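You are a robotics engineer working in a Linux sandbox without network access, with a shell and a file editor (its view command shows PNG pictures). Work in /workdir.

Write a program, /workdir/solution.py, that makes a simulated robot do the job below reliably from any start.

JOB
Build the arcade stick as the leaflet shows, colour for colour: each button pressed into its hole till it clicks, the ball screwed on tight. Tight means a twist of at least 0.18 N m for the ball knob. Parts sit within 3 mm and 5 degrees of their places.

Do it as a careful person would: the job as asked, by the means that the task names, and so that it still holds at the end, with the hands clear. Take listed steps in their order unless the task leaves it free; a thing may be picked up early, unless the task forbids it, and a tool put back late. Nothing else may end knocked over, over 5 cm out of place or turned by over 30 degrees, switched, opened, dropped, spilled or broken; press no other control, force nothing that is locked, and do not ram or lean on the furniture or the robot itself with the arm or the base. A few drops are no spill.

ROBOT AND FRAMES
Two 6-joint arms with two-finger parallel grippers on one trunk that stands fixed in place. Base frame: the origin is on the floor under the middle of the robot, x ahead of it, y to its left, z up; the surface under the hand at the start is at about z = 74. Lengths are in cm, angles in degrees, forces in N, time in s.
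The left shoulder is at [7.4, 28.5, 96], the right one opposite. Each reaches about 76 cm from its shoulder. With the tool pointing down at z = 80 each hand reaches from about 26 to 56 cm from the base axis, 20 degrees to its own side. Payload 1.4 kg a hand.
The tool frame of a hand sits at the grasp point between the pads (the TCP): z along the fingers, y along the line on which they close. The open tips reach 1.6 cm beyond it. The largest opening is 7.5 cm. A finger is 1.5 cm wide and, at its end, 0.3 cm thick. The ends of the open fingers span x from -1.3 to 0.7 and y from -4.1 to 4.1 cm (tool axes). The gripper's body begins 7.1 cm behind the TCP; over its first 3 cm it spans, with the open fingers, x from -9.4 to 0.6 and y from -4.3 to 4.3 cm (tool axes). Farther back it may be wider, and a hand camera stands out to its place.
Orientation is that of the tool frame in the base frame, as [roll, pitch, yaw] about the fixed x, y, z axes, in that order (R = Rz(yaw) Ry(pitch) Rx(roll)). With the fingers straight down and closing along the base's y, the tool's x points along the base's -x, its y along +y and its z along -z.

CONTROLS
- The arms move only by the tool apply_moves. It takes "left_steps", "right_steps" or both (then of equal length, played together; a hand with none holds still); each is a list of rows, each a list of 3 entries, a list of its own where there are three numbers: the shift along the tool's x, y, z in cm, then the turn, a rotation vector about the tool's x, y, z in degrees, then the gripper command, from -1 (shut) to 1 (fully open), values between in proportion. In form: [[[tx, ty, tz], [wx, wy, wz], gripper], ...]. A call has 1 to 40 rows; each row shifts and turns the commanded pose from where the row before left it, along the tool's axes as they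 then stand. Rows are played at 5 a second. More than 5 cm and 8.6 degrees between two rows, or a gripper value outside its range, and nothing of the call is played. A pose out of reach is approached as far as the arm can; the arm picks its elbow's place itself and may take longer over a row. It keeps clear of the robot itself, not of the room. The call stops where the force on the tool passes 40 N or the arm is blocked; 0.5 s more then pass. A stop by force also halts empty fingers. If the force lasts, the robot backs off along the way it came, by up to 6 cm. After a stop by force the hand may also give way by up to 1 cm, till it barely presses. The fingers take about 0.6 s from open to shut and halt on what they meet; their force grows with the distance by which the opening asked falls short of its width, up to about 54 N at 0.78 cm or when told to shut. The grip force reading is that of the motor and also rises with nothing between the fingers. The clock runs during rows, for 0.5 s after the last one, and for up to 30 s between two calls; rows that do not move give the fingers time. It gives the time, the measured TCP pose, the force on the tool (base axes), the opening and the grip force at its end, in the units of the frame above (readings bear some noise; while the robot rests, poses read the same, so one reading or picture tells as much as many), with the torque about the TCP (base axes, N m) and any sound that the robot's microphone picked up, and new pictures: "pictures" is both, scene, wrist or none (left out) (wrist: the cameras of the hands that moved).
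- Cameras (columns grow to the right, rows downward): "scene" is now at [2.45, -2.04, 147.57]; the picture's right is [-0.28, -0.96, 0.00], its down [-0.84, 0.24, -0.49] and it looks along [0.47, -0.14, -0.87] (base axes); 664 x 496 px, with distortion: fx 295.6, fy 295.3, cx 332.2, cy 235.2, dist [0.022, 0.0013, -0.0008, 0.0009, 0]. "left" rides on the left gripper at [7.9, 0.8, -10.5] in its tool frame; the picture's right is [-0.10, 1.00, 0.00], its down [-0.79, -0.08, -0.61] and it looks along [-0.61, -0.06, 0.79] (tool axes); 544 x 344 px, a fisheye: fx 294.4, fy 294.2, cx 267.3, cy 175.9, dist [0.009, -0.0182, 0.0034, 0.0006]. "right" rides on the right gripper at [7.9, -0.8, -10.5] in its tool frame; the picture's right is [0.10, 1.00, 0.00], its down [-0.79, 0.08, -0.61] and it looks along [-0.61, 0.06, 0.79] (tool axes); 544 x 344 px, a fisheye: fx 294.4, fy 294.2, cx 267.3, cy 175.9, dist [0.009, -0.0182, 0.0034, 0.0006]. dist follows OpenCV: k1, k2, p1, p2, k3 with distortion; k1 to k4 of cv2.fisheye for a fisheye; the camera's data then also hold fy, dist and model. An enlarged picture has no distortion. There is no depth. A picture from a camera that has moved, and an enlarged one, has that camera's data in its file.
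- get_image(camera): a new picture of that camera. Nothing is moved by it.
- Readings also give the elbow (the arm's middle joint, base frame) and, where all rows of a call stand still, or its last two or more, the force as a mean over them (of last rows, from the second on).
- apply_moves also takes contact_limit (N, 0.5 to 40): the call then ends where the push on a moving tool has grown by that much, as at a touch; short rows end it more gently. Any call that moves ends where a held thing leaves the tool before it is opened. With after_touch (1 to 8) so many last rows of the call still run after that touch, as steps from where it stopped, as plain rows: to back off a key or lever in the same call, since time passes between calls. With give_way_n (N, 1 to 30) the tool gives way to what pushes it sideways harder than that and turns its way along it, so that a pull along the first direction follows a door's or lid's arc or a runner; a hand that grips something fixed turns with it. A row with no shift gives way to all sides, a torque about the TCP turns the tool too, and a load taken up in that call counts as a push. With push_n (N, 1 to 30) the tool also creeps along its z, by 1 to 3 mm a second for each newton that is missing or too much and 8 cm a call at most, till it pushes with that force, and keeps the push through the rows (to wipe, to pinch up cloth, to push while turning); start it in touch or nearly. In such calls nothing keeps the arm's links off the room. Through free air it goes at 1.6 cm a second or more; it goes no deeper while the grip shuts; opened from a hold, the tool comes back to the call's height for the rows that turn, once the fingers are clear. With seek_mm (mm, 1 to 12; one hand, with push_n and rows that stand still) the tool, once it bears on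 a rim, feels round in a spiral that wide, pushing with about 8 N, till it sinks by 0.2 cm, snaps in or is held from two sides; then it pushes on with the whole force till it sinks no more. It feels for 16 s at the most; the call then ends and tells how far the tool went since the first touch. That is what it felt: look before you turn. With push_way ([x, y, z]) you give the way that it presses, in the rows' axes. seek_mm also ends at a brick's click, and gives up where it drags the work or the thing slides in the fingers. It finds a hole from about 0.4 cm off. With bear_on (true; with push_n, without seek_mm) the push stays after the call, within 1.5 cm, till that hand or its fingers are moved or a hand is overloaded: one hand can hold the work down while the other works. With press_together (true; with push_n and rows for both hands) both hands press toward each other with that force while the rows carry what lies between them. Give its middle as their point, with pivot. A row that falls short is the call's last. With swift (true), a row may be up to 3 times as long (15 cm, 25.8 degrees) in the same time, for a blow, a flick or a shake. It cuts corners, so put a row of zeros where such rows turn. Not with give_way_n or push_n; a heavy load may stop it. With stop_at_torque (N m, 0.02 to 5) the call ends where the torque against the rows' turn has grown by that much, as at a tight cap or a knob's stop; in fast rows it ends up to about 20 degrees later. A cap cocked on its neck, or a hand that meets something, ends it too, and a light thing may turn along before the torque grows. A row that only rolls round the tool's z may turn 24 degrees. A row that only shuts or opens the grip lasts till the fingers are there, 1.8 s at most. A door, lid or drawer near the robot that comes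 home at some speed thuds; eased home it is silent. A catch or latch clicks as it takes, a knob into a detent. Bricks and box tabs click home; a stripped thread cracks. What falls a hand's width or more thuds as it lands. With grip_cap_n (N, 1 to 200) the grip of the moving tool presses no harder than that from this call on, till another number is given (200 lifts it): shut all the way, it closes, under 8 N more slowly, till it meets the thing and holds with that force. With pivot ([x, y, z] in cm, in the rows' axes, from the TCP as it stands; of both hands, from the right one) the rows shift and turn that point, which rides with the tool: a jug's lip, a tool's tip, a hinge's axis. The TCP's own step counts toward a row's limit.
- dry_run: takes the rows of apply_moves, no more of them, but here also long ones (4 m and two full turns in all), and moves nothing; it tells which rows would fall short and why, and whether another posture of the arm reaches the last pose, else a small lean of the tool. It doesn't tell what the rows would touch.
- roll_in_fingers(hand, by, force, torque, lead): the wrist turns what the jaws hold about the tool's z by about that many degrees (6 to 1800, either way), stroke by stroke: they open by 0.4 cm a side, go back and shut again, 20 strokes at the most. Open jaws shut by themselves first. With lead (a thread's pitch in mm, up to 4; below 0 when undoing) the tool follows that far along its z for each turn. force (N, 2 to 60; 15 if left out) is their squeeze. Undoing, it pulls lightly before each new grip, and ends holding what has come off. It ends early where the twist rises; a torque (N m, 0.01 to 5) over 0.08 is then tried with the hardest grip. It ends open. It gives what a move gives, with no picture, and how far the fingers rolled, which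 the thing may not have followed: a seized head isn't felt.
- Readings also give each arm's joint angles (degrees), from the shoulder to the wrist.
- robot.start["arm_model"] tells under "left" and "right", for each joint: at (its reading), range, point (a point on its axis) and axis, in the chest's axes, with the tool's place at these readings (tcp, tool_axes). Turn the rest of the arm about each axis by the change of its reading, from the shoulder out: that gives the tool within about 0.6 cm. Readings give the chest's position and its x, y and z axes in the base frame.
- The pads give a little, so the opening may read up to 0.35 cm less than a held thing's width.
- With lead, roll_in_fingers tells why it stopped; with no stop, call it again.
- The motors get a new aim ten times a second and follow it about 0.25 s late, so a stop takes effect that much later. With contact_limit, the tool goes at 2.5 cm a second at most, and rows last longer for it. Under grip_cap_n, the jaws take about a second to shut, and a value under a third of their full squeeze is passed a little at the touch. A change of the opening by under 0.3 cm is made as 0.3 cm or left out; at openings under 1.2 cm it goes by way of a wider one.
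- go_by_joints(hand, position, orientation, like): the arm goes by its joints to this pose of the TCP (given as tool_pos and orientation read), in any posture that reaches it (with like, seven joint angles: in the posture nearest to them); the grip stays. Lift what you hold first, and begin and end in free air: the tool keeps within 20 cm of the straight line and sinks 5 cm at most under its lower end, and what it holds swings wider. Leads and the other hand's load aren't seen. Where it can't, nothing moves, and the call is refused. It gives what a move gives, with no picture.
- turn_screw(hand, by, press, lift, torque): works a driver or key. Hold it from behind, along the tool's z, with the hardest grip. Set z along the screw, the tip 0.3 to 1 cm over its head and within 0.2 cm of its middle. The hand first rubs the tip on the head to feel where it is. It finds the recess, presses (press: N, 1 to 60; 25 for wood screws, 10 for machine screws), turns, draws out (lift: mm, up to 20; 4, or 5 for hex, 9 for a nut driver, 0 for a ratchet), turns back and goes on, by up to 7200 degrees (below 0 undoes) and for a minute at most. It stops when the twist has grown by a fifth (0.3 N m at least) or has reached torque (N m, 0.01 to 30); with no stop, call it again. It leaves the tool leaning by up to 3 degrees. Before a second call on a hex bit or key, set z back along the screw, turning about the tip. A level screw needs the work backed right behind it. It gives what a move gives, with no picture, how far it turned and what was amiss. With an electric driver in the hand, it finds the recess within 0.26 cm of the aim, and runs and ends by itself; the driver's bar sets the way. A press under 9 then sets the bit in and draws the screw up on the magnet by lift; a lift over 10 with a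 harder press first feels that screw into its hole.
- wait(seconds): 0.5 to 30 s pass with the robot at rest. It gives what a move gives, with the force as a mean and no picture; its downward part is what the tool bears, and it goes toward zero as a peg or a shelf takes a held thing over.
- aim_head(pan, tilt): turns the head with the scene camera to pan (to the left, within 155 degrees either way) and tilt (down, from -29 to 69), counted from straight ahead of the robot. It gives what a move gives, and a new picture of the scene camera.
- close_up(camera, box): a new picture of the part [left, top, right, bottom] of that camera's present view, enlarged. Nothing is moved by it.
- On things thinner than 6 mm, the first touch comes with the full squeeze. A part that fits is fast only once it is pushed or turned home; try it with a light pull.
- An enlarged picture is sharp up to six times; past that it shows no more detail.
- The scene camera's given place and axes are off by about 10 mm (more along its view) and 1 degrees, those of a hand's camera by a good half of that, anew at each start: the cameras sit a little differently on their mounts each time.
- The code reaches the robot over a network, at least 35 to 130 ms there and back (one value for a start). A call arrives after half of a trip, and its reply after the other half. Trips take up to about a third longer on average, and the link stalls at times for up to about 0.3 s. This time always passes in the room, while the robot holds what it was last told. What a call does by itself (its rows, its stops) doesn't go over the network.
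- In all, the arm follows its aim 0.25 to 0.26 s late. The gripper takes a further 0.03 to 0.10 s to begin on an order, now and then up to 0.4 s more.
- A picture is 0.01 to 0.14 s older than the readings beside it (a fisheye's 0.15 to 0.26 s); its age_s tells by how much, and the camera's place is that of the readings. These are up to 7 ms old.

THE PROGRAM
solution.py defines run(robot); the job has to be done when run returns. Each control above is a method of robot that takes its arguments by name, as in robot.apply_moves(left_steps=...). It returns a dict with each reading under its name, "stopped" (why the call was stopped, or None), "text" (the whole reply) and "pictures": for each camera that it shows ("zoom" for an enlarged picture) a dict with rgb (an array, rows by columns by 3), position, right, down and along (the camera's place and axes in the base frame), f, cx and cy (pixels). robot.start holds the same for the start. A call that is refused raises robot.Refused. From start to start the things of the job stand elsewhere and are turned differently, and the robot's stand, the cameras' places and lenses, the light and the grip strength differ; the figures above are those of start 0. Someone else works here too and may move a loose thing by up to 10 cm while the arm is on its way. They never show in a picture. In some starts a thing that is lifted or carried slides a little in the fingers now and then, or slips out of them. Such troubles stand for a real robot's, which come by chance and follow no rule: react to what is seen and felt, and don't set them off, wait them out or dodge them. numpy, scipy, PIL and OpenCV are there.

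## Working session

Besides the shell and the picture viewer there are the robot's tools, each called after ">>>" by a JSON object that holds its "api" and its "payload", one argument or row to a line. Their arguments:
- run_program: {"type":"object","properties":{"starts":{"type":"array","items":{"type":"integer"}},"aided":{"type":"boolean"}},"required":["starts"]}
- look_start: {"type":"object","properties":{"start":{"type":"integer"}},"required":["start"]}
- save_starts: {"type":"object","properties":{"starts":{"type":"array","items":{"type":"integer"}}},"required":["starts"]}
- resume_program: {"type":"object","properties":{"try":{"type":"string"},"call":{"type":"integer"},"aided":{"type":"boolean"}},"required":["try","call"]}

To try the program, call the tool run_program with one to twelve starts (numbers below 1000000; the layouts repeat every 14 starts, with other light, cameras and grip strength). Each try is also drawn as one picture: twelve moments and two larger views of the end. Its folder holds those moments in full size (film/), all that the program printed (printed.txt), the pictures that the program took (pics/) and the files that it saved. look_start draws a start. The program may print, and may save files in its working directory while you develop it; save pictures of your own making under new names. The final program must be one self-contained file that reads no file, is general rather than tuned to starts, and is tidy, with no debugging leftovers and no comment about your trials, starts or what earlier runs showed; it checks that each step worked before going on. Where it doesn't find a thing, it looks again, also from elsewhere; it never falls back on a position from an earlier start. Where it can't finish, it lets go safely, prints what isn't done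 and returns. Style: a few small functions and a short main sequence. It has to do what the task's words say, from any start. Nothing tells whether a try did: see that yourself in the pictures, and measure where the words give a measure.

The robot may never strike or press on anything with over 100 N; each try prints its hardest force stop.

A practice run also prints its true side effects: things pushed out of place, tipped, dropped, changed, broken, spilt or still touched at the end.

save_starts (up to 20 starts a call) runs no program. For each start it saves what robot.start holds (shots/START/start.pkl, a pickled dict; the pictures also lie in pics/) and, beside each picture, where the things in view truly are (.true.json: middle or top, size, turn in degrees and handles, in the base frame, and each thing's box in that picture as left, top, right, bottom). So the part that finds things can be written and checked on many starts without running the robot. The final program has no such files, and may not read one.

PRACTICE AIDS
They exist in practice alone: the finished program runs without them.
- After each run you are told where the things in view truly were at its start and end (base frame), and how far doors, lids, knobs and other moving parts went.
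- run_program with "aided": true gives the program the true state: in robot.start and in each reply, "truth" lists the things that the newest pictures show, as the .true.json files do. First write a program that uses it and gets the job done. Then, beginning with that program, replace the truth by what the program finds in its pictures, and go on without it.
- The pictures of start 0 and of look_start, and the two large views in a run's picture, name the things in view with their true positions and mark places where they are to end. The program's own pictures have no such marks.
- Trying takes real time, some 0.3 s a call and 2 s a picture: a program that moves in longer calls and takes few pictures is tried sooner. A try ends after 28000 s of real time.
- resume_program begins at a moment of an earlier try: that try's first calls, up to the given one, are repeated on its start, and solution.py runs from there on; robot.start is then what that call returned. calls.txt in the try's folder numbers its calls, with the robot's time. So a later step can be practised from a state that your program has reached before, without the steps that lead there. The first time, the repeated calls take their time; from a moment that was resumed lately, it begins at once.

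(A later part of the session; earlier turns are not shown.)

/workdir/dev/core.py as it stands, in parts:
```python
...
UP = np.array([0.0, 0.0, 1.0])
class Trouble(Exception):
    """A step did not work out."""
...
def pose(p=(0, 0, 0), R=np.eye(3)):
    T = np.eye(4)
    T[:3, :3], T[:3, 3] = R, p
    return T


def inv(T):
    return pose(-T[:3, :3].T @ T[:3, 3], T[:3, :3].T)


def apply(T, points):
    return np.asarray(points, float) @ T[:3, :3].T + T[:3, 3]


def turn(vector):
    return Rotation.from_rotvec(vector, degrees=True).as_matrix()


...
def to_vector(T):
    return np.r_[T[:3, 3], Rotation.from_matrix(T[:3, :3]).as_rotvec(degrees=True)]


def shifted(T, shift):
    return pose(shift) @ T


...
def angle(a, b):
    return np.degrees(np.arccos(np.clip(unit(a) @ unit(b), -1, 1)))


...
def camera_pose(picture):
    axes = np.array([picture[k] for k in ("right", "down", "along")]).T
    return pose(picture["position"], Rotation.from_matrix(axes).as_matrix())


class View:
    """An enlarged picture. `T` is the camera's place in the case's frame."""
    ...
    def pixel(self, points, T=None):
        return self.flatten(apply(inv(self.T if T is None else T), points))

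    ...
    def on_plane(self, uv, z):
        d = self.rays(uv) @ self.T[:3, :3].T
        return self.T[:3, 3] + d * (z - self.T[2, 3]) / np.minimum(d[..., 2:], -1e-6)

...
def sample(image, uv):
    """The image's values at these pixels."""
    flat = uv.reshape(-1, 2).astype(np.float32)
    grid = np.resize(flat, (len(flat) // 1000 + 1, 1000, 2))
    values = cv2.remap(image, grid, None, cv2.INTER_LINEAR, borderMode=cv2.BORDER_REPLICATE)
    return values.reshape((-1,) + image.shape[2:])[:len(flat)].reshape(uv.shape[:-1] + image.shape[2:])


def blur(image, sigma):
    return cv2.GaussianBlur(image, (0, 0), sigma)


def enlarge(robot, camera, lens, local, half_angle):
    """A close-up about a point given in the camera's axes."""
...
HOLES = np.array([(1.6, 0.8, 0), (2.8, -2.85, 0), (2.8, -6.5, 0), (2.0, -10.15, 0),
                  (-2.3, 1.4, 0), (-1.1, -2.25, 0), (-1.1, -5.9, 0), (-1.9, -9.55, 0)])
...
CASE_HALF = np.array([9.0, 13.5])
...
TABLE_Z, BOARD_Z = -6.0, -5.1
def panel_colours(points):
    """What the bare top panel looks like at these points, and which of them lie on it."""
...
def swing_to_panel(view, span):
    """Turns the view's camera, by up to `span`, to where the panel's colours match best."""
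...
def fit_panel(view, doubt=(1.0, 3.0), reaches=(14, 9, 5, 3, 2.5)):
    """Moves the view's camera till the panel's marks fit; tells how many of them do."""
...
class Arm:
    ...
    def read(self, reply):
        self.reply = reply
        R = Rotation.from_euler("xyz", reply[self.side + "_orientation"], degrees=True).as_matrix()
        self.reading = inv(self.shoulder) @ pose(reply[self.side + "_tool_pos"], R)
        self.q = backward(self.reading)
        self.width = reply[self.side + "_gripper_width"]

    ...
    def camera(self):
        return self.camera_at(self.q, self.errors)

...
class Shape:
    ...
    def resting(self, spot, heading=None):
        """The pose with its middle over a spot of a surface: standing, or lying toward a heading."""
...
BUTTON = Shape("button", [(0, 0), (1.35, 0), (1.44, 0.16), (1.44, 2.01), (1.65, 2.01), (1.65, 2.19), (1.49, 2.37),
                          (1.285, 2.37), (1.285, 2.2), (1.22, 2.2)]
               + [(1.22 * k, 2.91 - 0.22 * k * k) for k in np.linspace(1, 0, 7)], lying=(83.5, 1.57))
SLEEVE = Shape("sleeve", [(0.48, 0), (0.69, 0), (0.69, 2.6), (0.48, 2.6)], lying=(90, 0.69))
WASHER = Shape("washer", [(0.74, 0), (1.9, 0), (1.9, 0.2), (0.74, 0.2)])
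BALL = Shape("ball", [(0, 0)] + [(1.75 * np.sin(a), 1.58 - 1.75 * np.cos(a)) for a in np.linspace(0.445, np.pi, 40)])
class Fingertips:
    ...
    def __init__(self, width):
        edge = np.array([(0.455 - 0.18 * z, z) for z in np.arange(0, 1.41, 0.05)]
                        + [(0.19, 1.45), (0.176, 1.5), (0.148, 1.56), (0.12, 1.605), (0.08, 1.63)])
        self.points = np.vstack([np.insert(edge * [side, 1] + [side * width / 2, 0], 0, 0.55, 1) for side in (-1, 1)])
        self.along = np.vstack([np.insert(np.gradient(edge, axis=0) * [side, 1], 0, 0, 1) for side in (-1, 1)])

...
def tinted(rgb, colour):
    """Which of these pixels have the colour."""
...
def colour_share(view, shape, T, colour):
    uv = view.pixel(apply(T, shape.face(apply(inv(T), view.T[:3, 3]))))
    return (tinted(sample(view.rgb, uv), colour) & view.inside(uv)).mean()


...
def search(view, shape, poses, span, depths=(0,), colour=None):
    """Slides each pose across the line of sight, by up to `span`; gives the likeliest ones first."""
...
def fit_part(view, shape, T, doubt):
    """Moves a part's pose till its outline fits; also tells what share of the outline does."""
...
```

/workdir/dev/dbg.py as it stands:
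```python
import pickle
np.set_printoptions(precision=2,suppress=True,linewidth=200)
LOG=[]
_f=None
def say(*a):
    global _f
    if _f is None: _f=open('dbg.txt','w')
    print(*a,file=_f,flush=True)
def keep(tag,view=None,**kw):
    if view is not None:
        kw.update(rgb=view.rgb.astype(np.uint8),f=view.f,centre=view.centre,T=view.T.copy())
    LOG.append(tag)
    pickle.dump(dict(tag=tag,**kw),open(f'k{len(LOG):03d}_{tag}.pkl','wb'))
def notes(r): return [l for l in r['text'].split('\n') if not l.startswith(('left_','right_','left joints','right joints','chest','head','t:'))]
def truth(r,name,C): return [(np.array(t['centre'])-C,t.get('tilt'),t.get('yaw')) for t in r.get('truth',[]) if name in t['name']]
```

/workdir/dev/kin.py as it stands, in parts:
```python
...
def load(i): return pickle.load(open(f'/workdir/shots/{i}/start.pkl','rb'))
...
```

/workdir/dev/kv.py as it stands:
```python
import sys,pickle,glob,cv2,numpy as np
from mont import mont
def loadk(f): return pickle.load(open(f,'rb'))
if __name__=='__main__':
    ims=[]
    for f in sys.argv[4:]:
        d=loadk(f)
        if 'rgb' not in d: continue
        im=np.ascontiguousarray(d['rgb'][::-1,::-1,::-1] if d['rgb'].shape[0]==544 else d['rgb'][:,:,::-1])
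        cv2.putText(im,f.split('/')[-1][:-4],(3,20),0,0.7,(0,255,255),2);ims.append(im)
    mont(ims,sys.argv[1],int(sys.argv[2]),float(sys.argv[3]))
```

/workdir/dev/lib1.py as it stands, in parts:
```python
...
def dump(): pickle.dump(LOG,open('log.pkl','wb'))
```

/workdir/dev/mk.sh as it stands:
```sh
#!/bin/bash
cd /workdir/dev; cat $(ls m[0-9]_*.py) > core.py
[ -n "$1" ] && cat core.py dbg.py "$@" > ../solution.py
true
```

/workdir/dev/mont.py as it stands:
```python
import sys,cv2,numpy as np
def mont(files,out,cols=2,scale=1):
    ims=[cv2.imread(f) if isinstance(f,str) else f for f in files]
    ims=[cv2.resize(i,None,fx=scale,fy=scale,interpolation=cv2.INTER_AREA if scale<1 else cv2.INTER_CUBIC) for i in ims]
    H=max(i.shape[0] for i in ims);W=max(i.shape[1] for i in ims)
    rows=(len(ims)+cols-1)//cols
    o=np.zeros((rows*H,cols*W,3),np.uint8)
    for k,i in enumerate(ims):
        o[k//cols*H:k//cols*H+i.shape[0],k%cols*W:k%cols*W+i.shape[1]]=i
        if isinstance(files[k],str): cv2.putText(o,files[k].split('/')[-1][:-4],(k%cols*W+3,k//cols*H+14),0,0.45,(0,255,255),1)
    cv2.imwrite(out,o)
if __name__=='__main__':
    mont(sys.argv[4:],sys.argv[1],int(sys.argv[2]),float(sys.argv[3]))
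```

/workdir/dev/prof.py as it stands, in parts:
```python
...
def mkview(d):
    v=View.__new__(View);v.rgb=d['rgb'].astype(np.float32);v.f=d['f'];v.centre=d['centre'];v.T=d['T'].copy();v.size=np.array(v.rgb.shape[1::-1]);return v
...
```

```bash
cd /workdir/dev; cat > sc1.py <<'E'
from core import *
from prof import mkview,loadk,mont
import glob,time
np.set_printoptions(precision=2,suppress=True,linewidth=200)
def spot_case(view):
    """A first guess at the case's pose in the base frame."""
    def grid(xs, ys):
        return np.stack(np.meshgrid(np.arange(*xs, 0.3), np.arange(*ys, 0.3), 0.0, indexing="ij"), -1)[:, :, 0]
    table = grid((25, 100), (-55, 55)) + UP * 80
    seen, window = sample(blur(view.rgb, 0.5), view.pixel(table)), grid((-15, 15), (-15, 15))
    found = []
    for yaw in range(-45, 46, 3):
        colours, mask = panel_colours(window @ turn(UP * yaw))
        match = np.nan_to_num(cv2.matchTemplate(seen, blur(colours, 0.8), cv2.TM_CCOEFF_NORMED, mask=np.uint8(mask)), posinf=0)
        found.append((match.max(), yaw, np.unravel_index(match.argmax(), match.shape)))
    score, yaw, corner = max(found)
    return pose(table[corner] - window[0, 0], turn(UP * yaw)),score
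ims=[];out={}
for r in sorted(glob.glob('../runs/008_start*')):
    d=loadk(r+'/k001_truth.pkl');t=time.time()
    v=View(d['lens']);T,s=spot_case(v)
    c=mkview(loadk(r+'/k003_case.pkl'));S=c.T;c.T=inv(T)@S
    swing_to_panel(c,2.25);n=fit_panel(c,(3,3));W=c.T@inv(S);out[r]=W
    print(r[-7:],round(s,2),to_vector(T)-np.r_[d['C'],0,0,0],n,to_vector(inv(W))-np.r_[d['C'],0,0,0],round(time.time()-t,1))
    l=mkview(loadk(r+'/k004_leaf.pkl'));l.T=W@l.T
    u,w=np.meshgrid(np.arange(-2,-24,-.06),np.arange(3,-14,-.06))
    P=np.array([27.5,0,7.3])+u[...,None]*[0,1,0]+w[...,None]*[np.sin(.3),0,np.cos(.3)]
    ims.append(sample(l.rgb,l.pixel(P)).astype(np.uint8)[:,:,::-1])
mont(ims,'/tmp/a.png',5,1)
import pickle;pickle.dump(out,open('W.pkl','wb'))
E
python3 sc1.py
```

```text
_start0 0.88 [-0.9 -2.2  0.   0.   0.   0. ] 579 [-1.84 -1.98  1.07 -0.57 -0.25 -0.06] 1.1
start11 0.86 [0.  0.7 0.  0.  0.  0. ] 578 [ 0.19  0.51 -0.3   0.33  0.44 -0.71] 1.1
start12 0.85 [-0.6 -2.   0.   0.   0.   0. ] 581 [ 0.23 -2.13 -1.1  -0.41  0.22 -0.56] 1.0
start13 0.85 [0.7 0.6 0.  0.  0.  0. ] 581 [-0.32  0.71  1.01 -0.68 -0.05  0.71] 1.0
_start2 0.89 [ 1.  -0.1  0.   0.   0.   0. ] 580 [ 1.17 -0.31 -0.48  0.07 -0.81  0.28] 1.0
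_start3 0.8 [-1.7  1.8  0.   0.   0.   0. ] 579 [-0.58  1.31 -1.74 -0.09  0.28  0.97] 1.1
_start4 0.85 [-1.2 -0.   0.   0.   0.   0. ] 579 [-0.69 -0.12 -0.92 -0.42  1.05  0.17] 1.1
_start6 0.82 [-1.1 -1.1  0.   0.   0.   0. ] 580 [-0.61 -1.2  -0.78  0.2   0.32 -0.8 ] 1.1
_start8 0.85 [1.4 0.9 0.  0.  0.  0. ] 578 [ 1.57  0.92 -0.55  0.3   0.01  0.43] 1.1
_start9 0.77 [-1.8 -0.4  0.   0.   0.   0. ] 579 [-0.03 -0.4  -2.12  0.2   1.14 -0.37] 1.1
```

View /tmp/a.png

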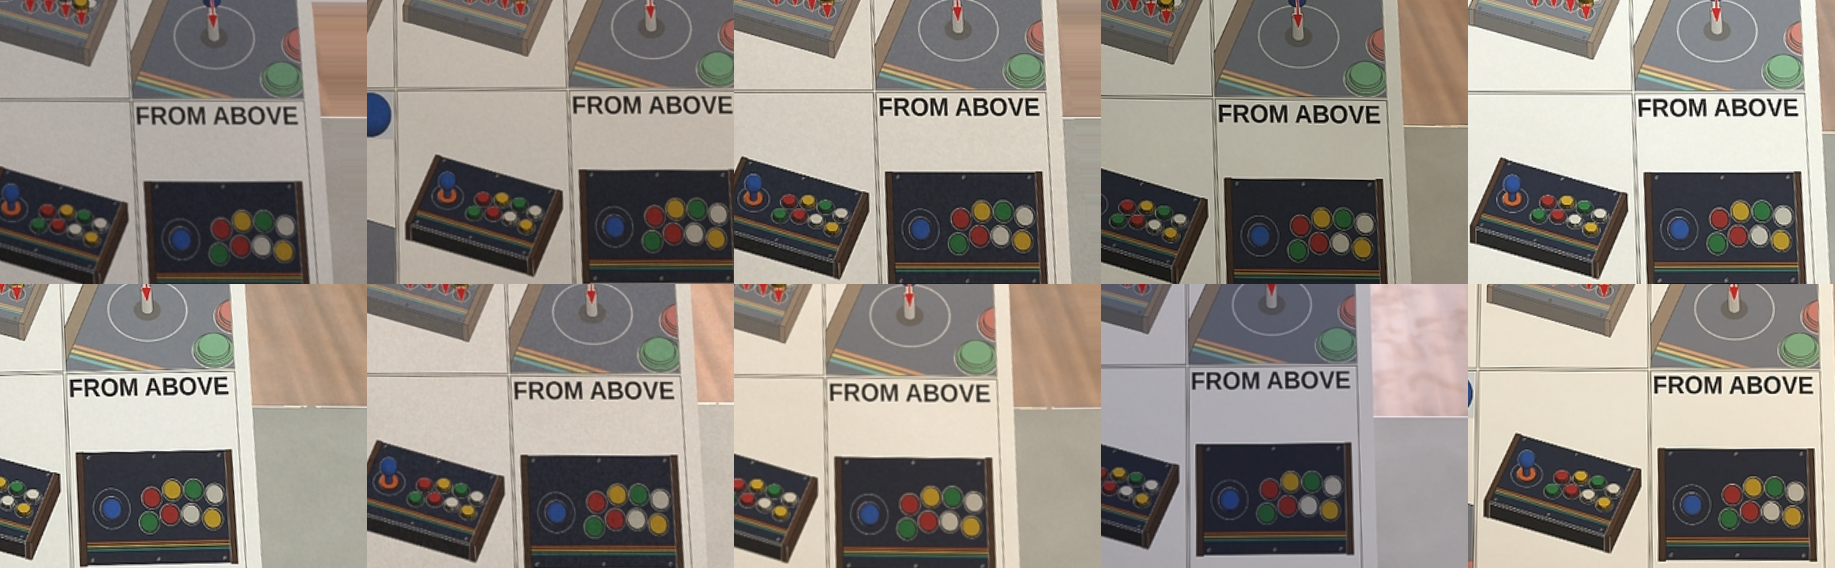

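```bash
cd /workdir/dev; python3 - <<'E'
s=open('m4_shape.py').read()
s=s.replace('''        edge = np.array([(0.455 - 0.18 * z, z)''','''        width += 0.21 * (width > 0.5)  # the pads stand proud of the fingers
        edge = np.array([(0.455 - 0.18 * z, z)''')
open('m4_shape.py','w').write(s)
E
cat > m5_scene.py <<'E'
# ---------------------------------------------------------------- the head's camera

BUTTON_COLOURS = ("red", "yellow", "green", "white")
SHAPES = {"blue": (BALL, SLEEVE), "orange": (WASHER,), **{colour: (BUTTON,) for colour in BUTTON_COLOURS}}
BOARD_MIDDLE, BOARD_HALF = np.array([-0.8, 0.0]), np.array([16.0, 27.5])


class Part:
    def __init__(self, shape, colour, T):
        self.shape, self.colour, self.T = shape, colour, T

    def __str__(self):
        return f"{self.colour} {self.shape.name}"

    @property
    def middle(self):
        return apply(self.T, UP * self.shape.height / 2)

    @property
    def upright(self):
        """Whether it stands the way up in which it is fitted; sleeve and washer have two such ways."""
        rise = self.T[2, 2]
        return (abs(rise) if self.shape in (SLEEVE, WASHER) else rise) > 0.9


def floor_z(point):
    """The height of what lies under a point: the case, the board or the table."""
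    if (abs(point[:2]) < CASE_HALF).all():
        return 0.0
    return BOARD_Z if (abs(point[:2] - BOARD_MIDDLE) < BOARD_HALF + 0.5).all() else TABLE_Z


def grounded(view, uv, height):
    """Where the thing at this pixel is, if it is that high above what it rests on."""
    for z in (0.0, BOARD_Z, TABLE_Z):
        point = view.on_plane(uv, z + height)
        if floor_z(point) >= z:
            return point


def grid(xs, ys, step):
    return np.stack(np.meshgrid(np.arange(*xs, step), np.arange(*ys, step), 0.0, indexing="ij"), -1)[:, :, 0]


def best_match(image, templates):
    """The score, the index and the corner of the template (with its mask) that matches best."""
    found = []
    for index, (template, mask) in enumerate(templates):
        match = np.nan_to_num(cv2.matchTemplate(image, template, cv2.TM_CCOEFF_NORMED, mask=np.uint8(mask)), posinf=0)
        found.append((match.max(), index, np.unravel_index(match.argmax(), match.shape)))
    return max(found)


class Head:
    """The scene camera. It is used while the arms are parked."""

    def __init__(self, robot):
        self.robot = robot
        for pan, tilt in ((0, 50), (-20, 45), (20, 45), (0, 60)):
            self.lens = robot.aim_head(pan=pan, tilt=tilt)["pictures"]["scene"]
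            self.to_case = inv(self.guess_case(View(self.lens)))
            view = self.look(np.zeros(3), 11)
            swing_to_panel(view, 2.25)
            if fit_panel(view, (3, 3)) > 400:
                self.to_case = view.T @ inv(camera_pose(self.lens))
                return
        raise Trouble("the case was not found")

    @staticmethod
    def guess_case(view):
        """About where the case is, in the base frame."""
        table, window = grid((25, 100), (-55, 55), 0.3) + UP * (74 - TABLE_Z), grid((-15, 15), (-15, 15), 0.3)
        turns = turn(np.outer(np.arange(-45, 46, 3), UP))
        panels = [panel_colours(window @ R) for R in turns]
        _, index, corner = best_match(sample(view.rgb, view.pixel(table)), [(blur(c, 0.8), m) for c, m in panels])
        return pose(table[corner] - window[0, 0], turns[index])

    def look(self, point, half_angle):
        T = self.to_case @ camera_pose(self.lens)
        view = enlarge(self.robot, "scene", self.lens, apply(inv(T), point), half_angle)
        view.T = T
        return view

    def read_leaflet(self):
        """The buttons' colours, hole by hole, from the drawing that shows the stick from above."""
        window, scales = grid((-4.5, 4.5), (-6, 6), 0.07), np.arange(0.3, 0.41, 0.015)
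        drawings = []
        for scale in scales:
            points = window / scale
            disc = np.linalg.norm(points[..., None, :] - HOLES, axis=-1).min(-1) < 1.5
            paper = (abs(points[..., :2]) > CASE_HALF + [0.4, 0]).any(-1)
            drawings.append((np.float32(disc | paper), (abs(points[..., :2]) < CASE_HALF + [2, 0.8]).all(-1)))
        sheet = np.array([(0.3, 0, 0.92), (0, 1, 0), (0, 0, 0)]) * [[1.1], [1], [1]]
        for half_angle in (12, 18, 28):
            middle = np.array([24.5, -13.0, -2.5])
            view = self.look(middle, half_angle)
            flat = sample(view.rgb, view.pixel(middle + grid((-half_angle, half_angle), (-1.5 * half_angle, 1.5 * half_angle), 0.07) @ sheet))
            score, index, corner = best_match(flat.max(2), drawings)
            spots = np.int32(corner + (HOLES * scales[index] - window[0, 0])[:, :2] / 0.07)
            shares = np.array([[tinted(flat[r - 3:r + 4, c - 3:c + 4], colour).mean() for colour in BUTTON_COLOURS]
                               for r, c in spots])
            if score > 0.6 and (shares.max(1) > 0.7).all():
                return [BUTTON_COLOURS[k] for k in shares.argmax(1)]
        raise Trouble("the leaflet could not be read")

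    def survey(self):
        """The colour and rough place of every blob on the table that could be a part."""
        view = self.look(np.array([-18.0, 0, TABLE_Z]), 34)
        per_cm = view.f / np.linalg.norm(view.T[:3, 3])
        rgb, blobs = blur(view.rgb, 0.7), []
        pale = rgb.min(2)
        around = cv2.medianBlur(np.uint8(pale), int(5 * per_cm) * 2 + 1)
        for colour in SHAPES:
            mask = tinted(rgb, colour)
            if colour == "white":
                mask &= pale > np.minimum(1.3 * around, 240)
            density = blur(np.float32(mask), 0.6 * per_cm)
            while density.max() > 0.4:
                uv = np.array(np.unravel_index(density.argmax(), density.shape)[::-1])
                cv2.circle(density, uv.tolist(), int(2.6 * per_cm), 0, -1)
                point = grounded(view, uv, 1.6)
                if -48 < point[0] < 17 and abs(point[1]) < 50:
                    blobs.append((colour, point))
        return blobs

    def inspect(self, shape, colour, point):
        """The part near this point, seen from close up, or None."""
        view = self.look(point, 9)
        spot = np.r_[point[:2], floor_z(point)]
        poses = [shape.resting(spot)] + [shape.resting(spot, a) for a in range(0, 360, 15) if shape.lying]
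        fits = [fit_part(view, shape, T, (0.5, 0.5, 0.5, 4, 4, 10)) for T in search(view, shape, poses, 1.5, colour=colour)[:4]]
        T, share = max(fits, key=lambda fit: fit[1])
        self.last=(view,fits)
        if share < 0.5 or colour_share(view, shape, T, colour) < 0.5:
            return None
        part = Part(shape, colour, T)
        height = shape.height / 2 if part.upright or not shape.lying else shape.lying[1]
        height += 0.8 * (shape is WASHER)
        return Part(shape, colour, shifted(T, grounded(view, view.pixel(part.middle), height) - part.middle))
E
./mk.sh
cat > sc2.py <<'E'
from core import *
from prof import mkview,loadk,mont
import glob,time,pickle
np.set_printoptions(precision=1,suppress=True,linewidth=200)
W=pickle.load(open('W.pkl','rb'))
for r in W:
    d=loadk(r+'/k001_truth.pkl');h=Head.__new__(Head)
    def get(n):
        v=mkview(loadk(r+n));v.T=W[r]@v.T;return v
    t=time.time()
    h.look=lambda p,a:get('/k004_leaf.pkl')
    try: c=h.read_leaflet()
    except Trouble as e: c=e
    print(r[-7:],c,round(time.time()-t,1))
    h.look=lambda p,a:get('/k002_wide.pkl')
    tr=[(t['name'],np.array(t['centre'])-d['C'],t.get('tilt')) for t in d['truth'] if t['name'].split()[-1] in('button','sleeve','washer','knob')]
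    for c,p in h.survey():
        n,P,tilt=min(tr,key=lambda t:np.linalg.norm(t[1]-p))
        h.look=lambda p,a:get('/k005_L.pkl' if p[1]>0 else '/k006_R.pkl')
        s='  %s %s %s'%(c,p,(n.split()[-1],tilt) if np.linalg.norm(P-p)<2 else 'FALSE')
        for sh in SHAPES[c]:
            q=h.inspect(sh,c,p);v,f=h.last;T,share=max(f,key=lambda f:f[1])
            s+=' | %s %.2f %.2f'%(sh.name,share,colour_share(v,sh,T,c))
            if q: s+=' tilt %d err %s'%(angle(q.T[:3,2],UP),q.middle-P)
        if r[-2:] in('t0','t4','12') or 'FALSE' in s or 'err' not in s:print(s)
E
time python3 sc2.py
```

```text
_start0 ['red', 'yellow', 'green', 'white', 'green', 'red', 'white', 'yellow'] 0.3
  blue [-22.8 -15.6  -4.4] ('knob', 0) | ball 0.96 0.84 tilt 4 err [ 0.  -0.1 -0. ] | sleeve 0.55 0.91 tilt 101 err [ 0.6 -1.  -1. ]
  blue [-21.  -14.9  -4.4] ('knob', 0) | ball 0.94 0.82 tilt 5 err [ 0.  -0.1 -0. ] | sleeve 0.67 0.80 tilt 97 err [ 0.8 -0.5 -1. ]
  orange [-7.7 24.7 -3.5] ('washer', 0) | washer 1.00 1.00 tilt 1 err [0.1 0.1 0. ]
  orange [-6.8 22.6 -3.5] ('washer', 0) | washer 1.00 1.00 tilt 0 err [0.1 0.1 0. ]
  orange [-8.  12.9 -3.5] FALSE | washer 0.28 0.10
  red [-25.2  28.6  -4.4] ('button', 0) | button 0.63 0.98 tilt 2 err [0.  0.1 0.1]
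  red [ -5.9 -26.9  -3.5] ('button', 0) | button 0.90 0.97 tilt 96 err [0.1 0.  0.2]
  red [-23.4  27.6  -4.4] ('button', 0) | button 0.64 0.98 tilt 103 err [0.1 0.1 0.2]
  yellow [-25.6  10.   -4.4] ('button', 0) | button 0.63 0.97 tilt 9 err [0.  0.  0.1]
  yellow [-27.6  10.2  -4.4] FALSE | button 0.53 0.87 tilt 1 err [-0.5  0.1  0.1]
  yellow [-23.3 -24.4  -4.4] ('button', 0) | button 0.86 1.00 tilt 104 err [ 0.1 -0.1  0.2]
  yellow [-23.5  10.   -4.4] FALSE | button 0.55 0.91 tilt 6 err [0.3 0.1 0.1]
  green [-23.2  -3.6  -4.4] ('button', 0) | button 0.71 0.52 tilt 101 err [ 0.1 -0.1  0.2]
  white [ 7.2 43.3 -4.4] FALSE | button 0.51 1.00 tilt 86 err [15.3 20.9 -0.2]
  white [ 6.5 46.  -4.4] FALSE | button 0.53 1.00 tilt 89 err [14.2 22.4 -0.2]
  white [-26.8  18.2  -4.4] ('button', 0) | button 0.62 1.00 tilt 5 err [0.2 0.1 0.1]
  white [-24.9   3.4  -4.4] ('button', 0) | button 0.64 0.98 tilt 6 err [ 0.1 -0.   0.1]
  white [ 6.9 40.6 -4.4] FALSE | button 0.68 0.95 tilt 94 err [14.2 16.4 -0.2]
  white [ 6.3 48.6 -4.4] FALSE | button 0.43 0.97
  white [ 4.1 41.8 -4.4] FALSE | button 0.53 0.93 tilt 81 err [11.4 18.1 -0.2]
  white [10.8 43.7 -4.4] FALSE | button 0.54 1.00 tilt 90 err [15.3 20.9 -0.2]
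  white [-5.9 10.  -3.5] FALSE | button 0.47 0.97
  white [ 3.4 46.1 -4.4] FALSE | button 0.46 1.00
  white [10.  46.3 -4.4] FALSE | button 0.54 1.00 tilt 90 err [15.3 20.9 -0.2]
  white [-11.1  26.6  -3.5] FALSE | button 0.47 1.00
  white [-4.4 26.8 -3.5] FALSE | button 0.71 1.00 tilt 82 err [3.6 2.2 0.7]
  white [-16.5 -26.3  -3.5] FALSE | button 0.36 0.93
  white [-16.7  26.7  -3.5] FALSE | button 0.57 1.00 tilt 80 err [ 9.8 -2.7  1.1]
  white [-14.2  26.8  -3.5] FALSE | button 0.46 1.00
  white [16.9  0.7 -4.4] FALSE | button 0.39 0.89
  white [-8.4 26.8 -3.5] FALSE | button 0.51 1.00 tilt 81 err [-2.4  4.4 -0.2]
  white [ 8.6 13.5  1.6] FALSE | button 0.37 1.00
  white [-17.2 -23.8  -3.5] FALSE | button 0.35 1.00
  white [ 8.6 10.8  1.6] FALSE | button 0.47 1.00
start11 ['red', 'yellow', 'green', 'white', 'green', 'red', 'white', 'yellow'] 0.2
  orange [-7.9 13.1 -3.5] FALSE | washer 0.43 0.21
  orange [ -8.  -13.   -3.5] FALSE | washer 0.44 0.12
  white [ 7.1 43.1 -4.4] FALSE | button 0.35 0.98
  white [ 6.7 45.7 -4.4] FALSE | button 0.27 1.00
  white [ 6.1 48.2 -4.4] FALSE | button 0.39 0.93
  white [ 7.  40.3 -4.4] FALSE | button 0.46 0.98
  white [10.6 43.2 -4.4] FALSE | button 0.42 0.76
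  white [-12.7  26.1  -3.5] FALSE | button 0.52 1.00 tilt 73 err [3.8 0.8 0.2]
  white [ 3.4 45.5 -4.4] FALSE | button 0.34 1.00
  white [ 3.7 42.4 -4.4] FALSE | button 0.32 0.79
  white [10.2 45.8 -4.4] FALSE | button 0.34 0.99
  white [-4.8 26.3 -3.5] FALSE | button 0.44 0.95
  white [-9.9 26.5 -3.5] FALSE | button 0.46 0.96
  white [8.3 9.6 1.6] FALSE | button 0.44 1.00
  white [8.4 6.  1.6] FALSE | button 0.42 1.00
  white [8.4 3.2 1.6] FALSE | button 0.31 1.00
  white [-1.7 26.6 -3.5] FALSE | button 0.42 0.98
start12 ['red', 'yellow', 'green', 'white', 'green', 'red', 'white', 'yellow'] 0.2
  blue [-18.5 -28.8  -4.4] ('knob', 0) | ball 0.87 0.79 tilt 4 err [ 0.1 -0.1 -0. ] | sleeve 0.64 0.87 tilt 81 err [ 0.8 -0.3 -1. ]
  orange [-7.9 24.7 -3.5] ('washer', 0) | washer 0.96 0.97 tilt 1 err [0.1 0.1 0. ]
  orange [-6.2 22.9 -3.5] ('washer', 0) | washer 0.97 0.97 tilt 1 err [0.1 0.1 0. ]
  orange [ -8.1 -13.   -3.5] FALSE | washer 0.41 0.10
  orange [-7.8 13.1 -3.5] FALSE | washer 0.48 0.14
  red [-14.1   3.3  -3.5] ('button', 0) | button 0.86 0.97 tilt 104 err [ 0.1 -0.   0.2]
  red [ -7.8 -20.3  -3.5] ('button', 0) | button 0.88 0.97 tilt 101 err [ 0.  -0.   0.2]
  yellow [-16.7 -23.2  -3.5] ('button', 0) | button 0.87 0.97 tilt 102 err [ 0.1 -0.   0.2]
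  yellow [-14.2  22.1  -3.5] ('button', 0) | button 0.84 0.97 tilt 106 err [0.1 0.  0.2]
  green [-21.6  -1.4  -4.4] ('button', 0) | button 0.65 0.78 tilt 99 err [ 0.1 -0.   0.2]
  green [ -6.8 -29.9  -4.4] ('button', 84) | button 0.79 0.79 tilt 84 err [-0.  -0.1 -0. ]
  white [ 7.2 43.2 -4.4] FALSE | button 0.32 1.00
  white [ 6.6 45.8 -4.4] FALSE | button 0.29 1.00
  white [-26.1  10.6  -4.4] ('button', 0) | button 0.66 1.00 tilt 102 err [0.1 0.  0.2]
  white [-20.3  12.1  -4.4] ('button', 0) | button 0.81 1.00 tilt 105 err [0.2 0.1 0.2]
  white [ 6.1 48.4 -4.4] FALSE | button 0.29 1.00
  white [ 6.8 40.4 -4.4] FALSE | button 0.43 0.96
  white [-12.6  25.9  -3.5] FALSE | button 0.64 0.99 tilt 75 err [1.  3.3 0.2]
  white [10.6 43.2 -4.4] FALSE | button 0.36 0.90
  white [-15.1  26.2  -3.5] FALSE | button 0.64 1.00 tilt 76 err [-1.3  3.3  0.2]
  white [ 3.9 41.4 -4.4] FALSE | button 0.27 0.98
  white [10.  45.9 -4.4] FALSE | button 0.30 1.00
  white [ 3.3 45.8 -4.4] FALSE | button 0.28 1.00
  white [-9.9 26.5 -3.5] FALSE | button 0.55 0.97 tilt 83 err [-1.   4.6 -0.2]
  white [ 8.2 13.3  1.6] FALSE | button 0.40 0.77
  white [ 8.2 10.5  1.6] FALSE | button 0.47 1.00
  white [8.4 4.7 1.6] FALSE | button 0.35 1.00
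  white [8.4 7.8 1.6] FALSE | button 0.46 1.00
  white [-16.8 -26.2  -3.5] FALSE | button 0.49 0.35
  white [8.2 2.1 1.6] FALSE | button 0.29 1.00
  white [-5.9 26.5 -3.5] FALSE | button 0.48 0.93
start13 ['red', 'yellow', 'green', 'white', 'green', 'red', 'white', 'yellow'] 0.2
  orange [-7.8 13.  -3.5] FALSE | washer 0.44 0.15
  orange [ -7.8 -13.2  -3.5] FALSE | washer 0.44 0.16
  orange [-1.8 12.9  1.6] FALSE | washer 0.28 0.12
  orange [ 1.5 12.9  1.6] FALSE | washer 0.24 0.16
  yellow [-29.8  16.5  -4.4] FALSE | button 0.52 0.88 tilt 4 err [-0.5 -0.1  0.1]
  white [ 7.2 43.1 -4.4] FALSE | button 0.69 0.99 tilt 92 err [15.2 20.9 -0.2]
  white [ 6.4 46.1 -4.4] FALSE | button 0.58 1.00 tilt 84 err [11.8 22.5 -0.2]
  white [ 6.9 40.2 -4.4] FALSE | button 0.60 0.94 tilt 82 err [14.3 16.5 -0.2]
  white [ 6.3 48.8 -4.4] FALSE | button 0.51 0.97 tilt 81 err [13.1 24.2 -0.2]
  white [-14.7  26.3  -3.5] FALSE | button 0.57 1.00 tilt 76 err [0.7 6.1 0.2]
  white [10.  45.7 -4.4] FALSE | button 0.67 0.99 tilt 85 err [15.3 20.9 -0.2]
  white [-11.9  26.4  -3.5] FALSE | button 0.54 1.00 tilt 76 err [-5.3  1.5  0.7]
  white [-4.6 26.3 -3.5] FALSE | button 0.45 1.00
  white [-5.4 10.2 -3.5] FALSE | button 0.51 0.87 tilt 96 err [  2.2 -12.8   5.8]
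  white [10.8 42.9 -4.4] FALSE | button 0.55 0.81 tilt 82 err [15.6 17.1 -0.2]
  white [ 3.6 42.4 -4.4] FALSE | button 0.54 0.97 tilt 84 err [12.1 18.8 -0.2]
  white [-5.5 -9.1 -3.5] FALSE | button 0.61 0.66 tilt 89 err [ 0.8 12.5  5. ]
  white [ 3.  46.2 -4.4] FALSE | button 0.48 0.91
  white [-17.2  25.1  -3.5] FALSE | button 0.55 1.00 tilt 76 err [0.7 6.1 0.2]
  white [-9.  26.6 -3.5] FALSE | button 0.57 0.93 tilt 76 err [ 0.6  4.9 -0.2]
  white [-17.  -26.2  -3.5] FALSE | button 0.43 1.00
  white [-1.3 26.5 -3.5] FALSE | button 0.47 1.00
  white [13.  25.9 -3.5] FALSE | button 0.51 1.00 tilt 76 err [18.   1.5  0.7]
  white [-6.  -0.4 -3.5] FALSE | button 0.45 0.75
  white [-17.3  14.4  -3.5] FALSE | button 0.32 1.00
_start2 ['red', 'yellow', 'green', 'white', 'green', 'red', 'white', 'yellow'] 0.2
  orange [-7.6 13.2 -3.5] FALSE | washer 0.47 0.10
  white [ 6.9 41.7 -4.4] FALSE | button 0.42 0.98
  white [ 6.3 44.7 -4.4] FALSE | button 0.40 0.98
  white [ 6.7 39.  -4.4] FALSE | button 0.62 0.94 tilt 86 err [14.1 15.2 -0.2]
  white [ 6.1 47.3 -4.4] FALSE | button 0.44 0.93
  white [10.3 41.6 -4.4] FALSE | button 0.37 0.97
  white [ 9.7 44.2 -4.4] FALSE | button 0.39 0.98
  white [-4.8 26.2 -3.5] FALSE | button 0.51 0.90 tilt 78 err [-0.1  3.3  0.7]
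  white [ 3.4 41.  -4.4] FALSE | button 0.35 0.97
  white [-13.2  26.3  -3.5] FALSE | button 0.51 1.00 tilt 75 err [-6.2  1.5  0.7]
  white [-10.4  26.4  -3.5] FALSE | button 0.42 0.97
  white [ 3.  44.7 -4.4] FALSE | button 0.37 1.00
  white [-7.6 26.6 -3.5] FALSE | button 0.54 0.97 tilt 80 err [-1.8  3.2  0.7]
  white [8.  0.1 1.6] FALSE | button 0.35 1.00
  white [ 8.  -3.3  1.6] FALSE | button 0.28 1.00
  white [ 8.  -6.   1.6] FALSE | button 0.27 1.00
  white [8.1 5.9 1.6] FALSE | button 0.37 0.99
  white [8.1 2.8 1.6] FALSE | button 0.31 1.00
  white [8.1 8.7 1.6] FALSE | button 0.34 1.00
  white [-1.6 26.6 -3.5] FALSE | button 0.53 1.00 tilt 75 err [7.1 1.5 0.7]
  white [ 8.2 -8.6  1.6] FALSE | button 0.32 1.00
  white [-16.9 -26.2  -3.5] FALSE | button 0.41 0.98
  white [-16.9  26.4  -3.5] FALSE | button 0.57 1.00 tilt 74 err [5.3 2.1 1.1]
_start3 ['red', 'yellow', 'green', 'white', 'green', 'red', 'white', 'yellow'] 0.2
  orange [-7.6 13.1 -3.5] FALSE | washer 0.44 0.21
  orange [-3.1 12.9  1.6] FALSE | washer 0.40 0.20
  orange [-6.5 12.8  1.6] FALSE | washer 0.45 0.24
  red [-12.  -29.1  -4.4] FALSE | button 0.91 0.93 tilt 98 err [0.1 0.  0.2]
  white [ 7.2 42.9 -4.4] FALSE | button 0.31 1.00
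  white [ 6.4 46.2 -4.4] FALSE | button 0.33 1.00
  white [ 6.9 40.2 -4.4] FALSE | button 0.63 0.95 tilt 86 err [14.2 16.5 -0.2]
  white [ 6.3 48.8 -4.4] FALSE | button 0.36 0.98
  white [ 9.5 45.5 -4.4] FALSE | button 0.36 1.00
  white [10.8 43.3 -4.4] FALSE | button 0.41 0.98
  white [ 3.7 42.3 -4.4] FALSE | button 0.27 0.98
  white [ 3.2 46.3 -4.4] FALSE | button 0.34 0.88
  white [8.2 0.2 1.6] FALSE | button 0.31 1.00
  white [8.1 7.1 1.6] FALSE | button 0.41 1.00
  white [ 8.1 -3.   1.6] FALSE | button 0.28 1.00
  white [8.  4.2 1.6] FALSE | button 0.40 1.00
  white [-5.3 26.8 -3.5] FALSE | button 0.42 0.94
  white [ 8.  -5.7  1.6] FALSE | button 0.26 1.00
  white [ 8.2 -8.8  1.6] FALSE | button 0.40 1.00
  white [-9.7 26.7 -3.5] FALSE | button 0.46 1.00
  white [8.3 9.7 1.6] FALSE | button 0.47 1.00
_start4 ['red', 'yellow', 'green', 'white', 'green', 'red', 'white', 'yellow'] 0.2
  blue [ -2.3 -23.9  -3.5] ('knob', 0) | ball 0.84 0.65 tilt 1 err [ 0.1 -0.  -0. ] | sleeve 0.64 0.58 tilt 105 err [-0.6  0.1 -1. ]
  blue [-18.5  25.5  -4.4] ('sleeve', 90) | ball 0.39 0.26 | sleeve 0.93 0.81 tilt 92 err [ 0.  0. -0.]
  orange [-8.  24.5 -3.5] ('washer', 0) | washer 0.97 0.95 tilt 1 err [0.1 0.1 0. ]
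  orange [-6.4 22.6 -3.5] ('washer', 0) | washer 0.97 0.95 tilt 0 err [0.1 0.1 0. ]
  orange [-8.1 13.  -3.5] FALSE | washer 0.47 0.12
  orange [ -8.2 -13.   -3.5] FALSE | washer 0.42 0.10
  red [-26.  -11.6  -4.4] ('button', 0) | button 0.70 0.89 tilt 101 err [ 0.1 -0.1  0.2]
  red [-21.7  11.   -4.4] ('button', 0) | button 0.76 0.93 tilt 101 err [0.1 0.  0.2]
  yellow [-13.2  25.   -3.5] ('button', 0) | button 0.75 0.84 tilt 103 err [0.1 0.1 0.2]
  yellow [-14.  -22.2  -3.5] ('button', 0) | button 0.82 0.81 tilt 99 err [ 0.1 -0.   0.2]
  green [-26.    1.8  -4.4] ('button', 0) | button 0.66 0.57 tilt 102 err [ 0.1 -0.1  0.2]
  green [-21.4 -20.2  -4.4] ('button', 0) | button 0.73 0.59 tilt 96 err [ 0.1 -0.1  0.2]
  green [-19.7 -22.2  -4.4] ('button', 0) | button 0.72 0.59 tilt 97 err [ 0.1 -0.1  0.2]
  white [ 7.3 43.3 -4.4] FALSE | button 0.27 1.00
  white [ 6.6 46.  -4.4] FALSE | button 0.32 1.00
  white [-22.4  -4.8  -4.4] ('button', 0) | button 0.70 1.00 tilt 105 err [0.1 0.  0.2]
  white [-21.4  23.2  -4.4] ('button', 0) | button 0.80 1.00 tilt 105 err [0.1 0.2 0.2]
  white [ 6.9 40.5 -4.4] FALSE | button 0.49 0.93
  white [ 6.2 48.6 -4.4] FALSE | button 0.35 0.98
  white [ 4.  41.6 -4.4] FALSE | button 0.24 1.00
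  white [10.8 43.2 -4.4] FALSE | button 0.33 0.99
  white [10.  45.9 -4.4] FALSE | button 0.29 0.88
  white [ 3.3 46.  -4.4] FALSE | button 0.28 1.00
  white [-10.   26.3  -3.5] FALSE | button 0.46 1.00
  white [-5.2 26.5 -3.5] FALSE | button 0.40 0.98
  white [-16.7  26.6  -3.5] FALSE | button 0.74 0.79 tilt 76 err [ 2.7 -0.1  1.8]
  white [-6.   9.7 -3.5] FALSE | button 0.50 0.83 tilt 89 err [  1.9 -13.3   5.8]
  white [-2.2 26.8 -3.5] FALSE | button 0.45 0.99
  white [-16.7 -26.2  -3.5] FALSE | button 0.53 0.98 tilt 77 err [-2.2 -2.7  0.2]
_start6 ['red', 'yellow', 'green', 'white', 'green', 'red', 'white', 'yellow'] 0.2
  orange [-7.7 13.1 -3.5] FALSE | washer 0.44 0.24
  orange [ -8.  -13.   -3.5] FALSE | washer 0.45 0.11
  orange [-6.4 12.6  1.6] FALSE | washer 0.48 0.20
  orange [-3.3 12.7  1.6] FALSE | washer 0.35 0.26
  yellow [-12.2 -26.2  -3.5] FALSE | button 0.79 0.88 tilt 97 err [ 0.1 -0.   0.2]
  yellow [-31.2  11.   -4.4] FALSE | button 0.60 0.96 tilt 84 err [0.2 0.3 0.2]
  white [ 7.2 43.1 -4.4] FALSE | button 0.40 0.99
  white [ 6.5 46.1 -4.4] FALSE | button 0.40 1.00
  white [ 6.8 40.2 -4.4] FALSE | button 0.55 0.97 tilt 84 err [14.2 16.6 -0.2]
  white [ 6.2 48.9 -4.4] FALSE | button 0.38 0.93
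  white [-13.5  26.1  -3.5] FALSE | button 0.42 1.00
  white [10.8 43.1 -4.4] FALSE | button 0.40 0.93
  white [-10.6  26.3  -3.5] FALSE | button 0.48 0.99
  white [-4.5 26.3 -3.5] FALSE | button 0.38 0.95
  white [10.1 45.8 -4.4] FALSE | button 0.42 1.00
  white [-16.2  26.3  -3.5] FALSE | button 0.52 1.00 tilt 83 err [-0.3  3.8  0.2]
  white [ 3.7 43.  -4.4] FALSE | button 0.36 0.98
  white [ 3.  46.  -4.4] FALSE | button 0.36 1.00
  white [12.2 14.7 -3.5] FALSE | button 0.52 0.74 tilt 88 err [ 12.9 -11.3   5.8]
  white [-7.5 26.6 -3.5] FALSE | button 0.69 0.96 tilt 73 err [ 1.4  4.8 -0.2]
  white [8.  7.7 1.6] FALSE | button 0.36 1.00
  white [8.1 4.8 1.6] FALSE | button 0.34 1.00
  white [-17.2   2.2  -3.5] FALSE | button 0.45 1.00
  white [ 8.  10.5  1.6] FALSE | button 0.49 1.00
  white [16.7 -7.  -4.4] FALSE | button 0.35 0.52
  white [-16.8  -6.5  -4.4] FALSE | button 0.38 1.00
_start8 ['red', 'yellow', 'green', 'white', 'green', 'red', 'white', 'yellow'] 0.2
  orange [ -7.7 -12.8  -3.5] FALSE | washer 0.40 0.10
  white [ 7.1 43.2 -4.4] FALSE | button 0.32 1.00
  white [ 7.4 40.5 -4.4] FALSE | button 0.50 0.97
  white [10.8 43.4 -4.4] FALSE | button 0.30 1.00
  white [10.1 46.1 -4.4] FALSE | button 0.30 1.00
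  white [-10.4  26.   -3.5] FALSE | button 0.50 0.29
  white [ 4.3 44.  -4.4] FALSE | button 0.37 0.99
  white [ 3.6 41.1 -4.4] FALSE | button 0.37 0.97
  white [-5.2 26.4 -3.5] FALSE | button 0.40 0.98
_start9 ['red', 'yellow', 'green', 'white', 'green', 'red', 'white', 'yellow'] 0.2
  orange [ -7.8 -12.9  -3.5] FALSE | washer 0.46 0.27
  orange [-7.5 13.3 -3.5] FALSE | washer 0.49 0.26
  orange [ -7.1 -12.7   1.6] FALSE | washer 0.47 0.29
  orange [-6.8 12.3  1.6] FALSE | washer 0.53 0.28
  orange [ -3.5 -12.9   1.6] FALSE | washer 0.42 0.32
  orange [  0.6 -12.8   1.6] FALSE | washer 0.30 0.16
  yellow [-19.  -15.1  -4.4] FALSE | button 0.79 0.92 tilt 102 err [0.1 0.  0.2]
  yellow [-28.5  17.9  -4.4] FALSE | button 0.81 0.98 tilt 104 err [0.  0.1 0.2]
  white [ 6.8 41.6 -4.4] FALSE | button 0.47 1.00
  white [ 6.1 45.1 -4.4] FALSE | button 0.39 0.97
  white [ 7.1 38.9 -4.4] FALSE | button 0.54 0.97 tilt 83 err [14.2 15.2 -0.2]
  white [-15.3  25.6  -3.5] FALSE | button 0.40 0.93
  white [-14.1   6.8  -3.5] FALSE | button 0.39 1.00
  white [10.6 41.8 -4.4] FALSE | button 0.42 0.95
  white [ 9.4 44.5 -4.4] FALSE | button 0.42 1.00
  white [-4.2 26.  -3.5] FALSE | button 0.37 0.98
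  white [-12.4  26.1  -3.5] FALSE | button 0.35 1.00
  white [-9.3 26.1 -3.5] FALSE | button 0.45 0.90
  white [-14.2   0.2  -3.5] FALSE | button 0.37 1.00
  white [ 3.7 42.1 -4.4] FALSE | button 0.35 0.98
  white [ 3.3 39.3 -4.4] FALSE | button 0.45 1.00
  white [-17.  -26.6  -3.5] FALSE | button 0.58 1.00 tilt 78 err [ 5.3 -9.4  1.1]
  white [-16.8  -7.   -4.4] FALSE | button 0.50 0.95 tilt 93 err [ 6.8 -1.   1.1]
real	2m19.734s
user	2m19.420s
sys	0m3.291s
```

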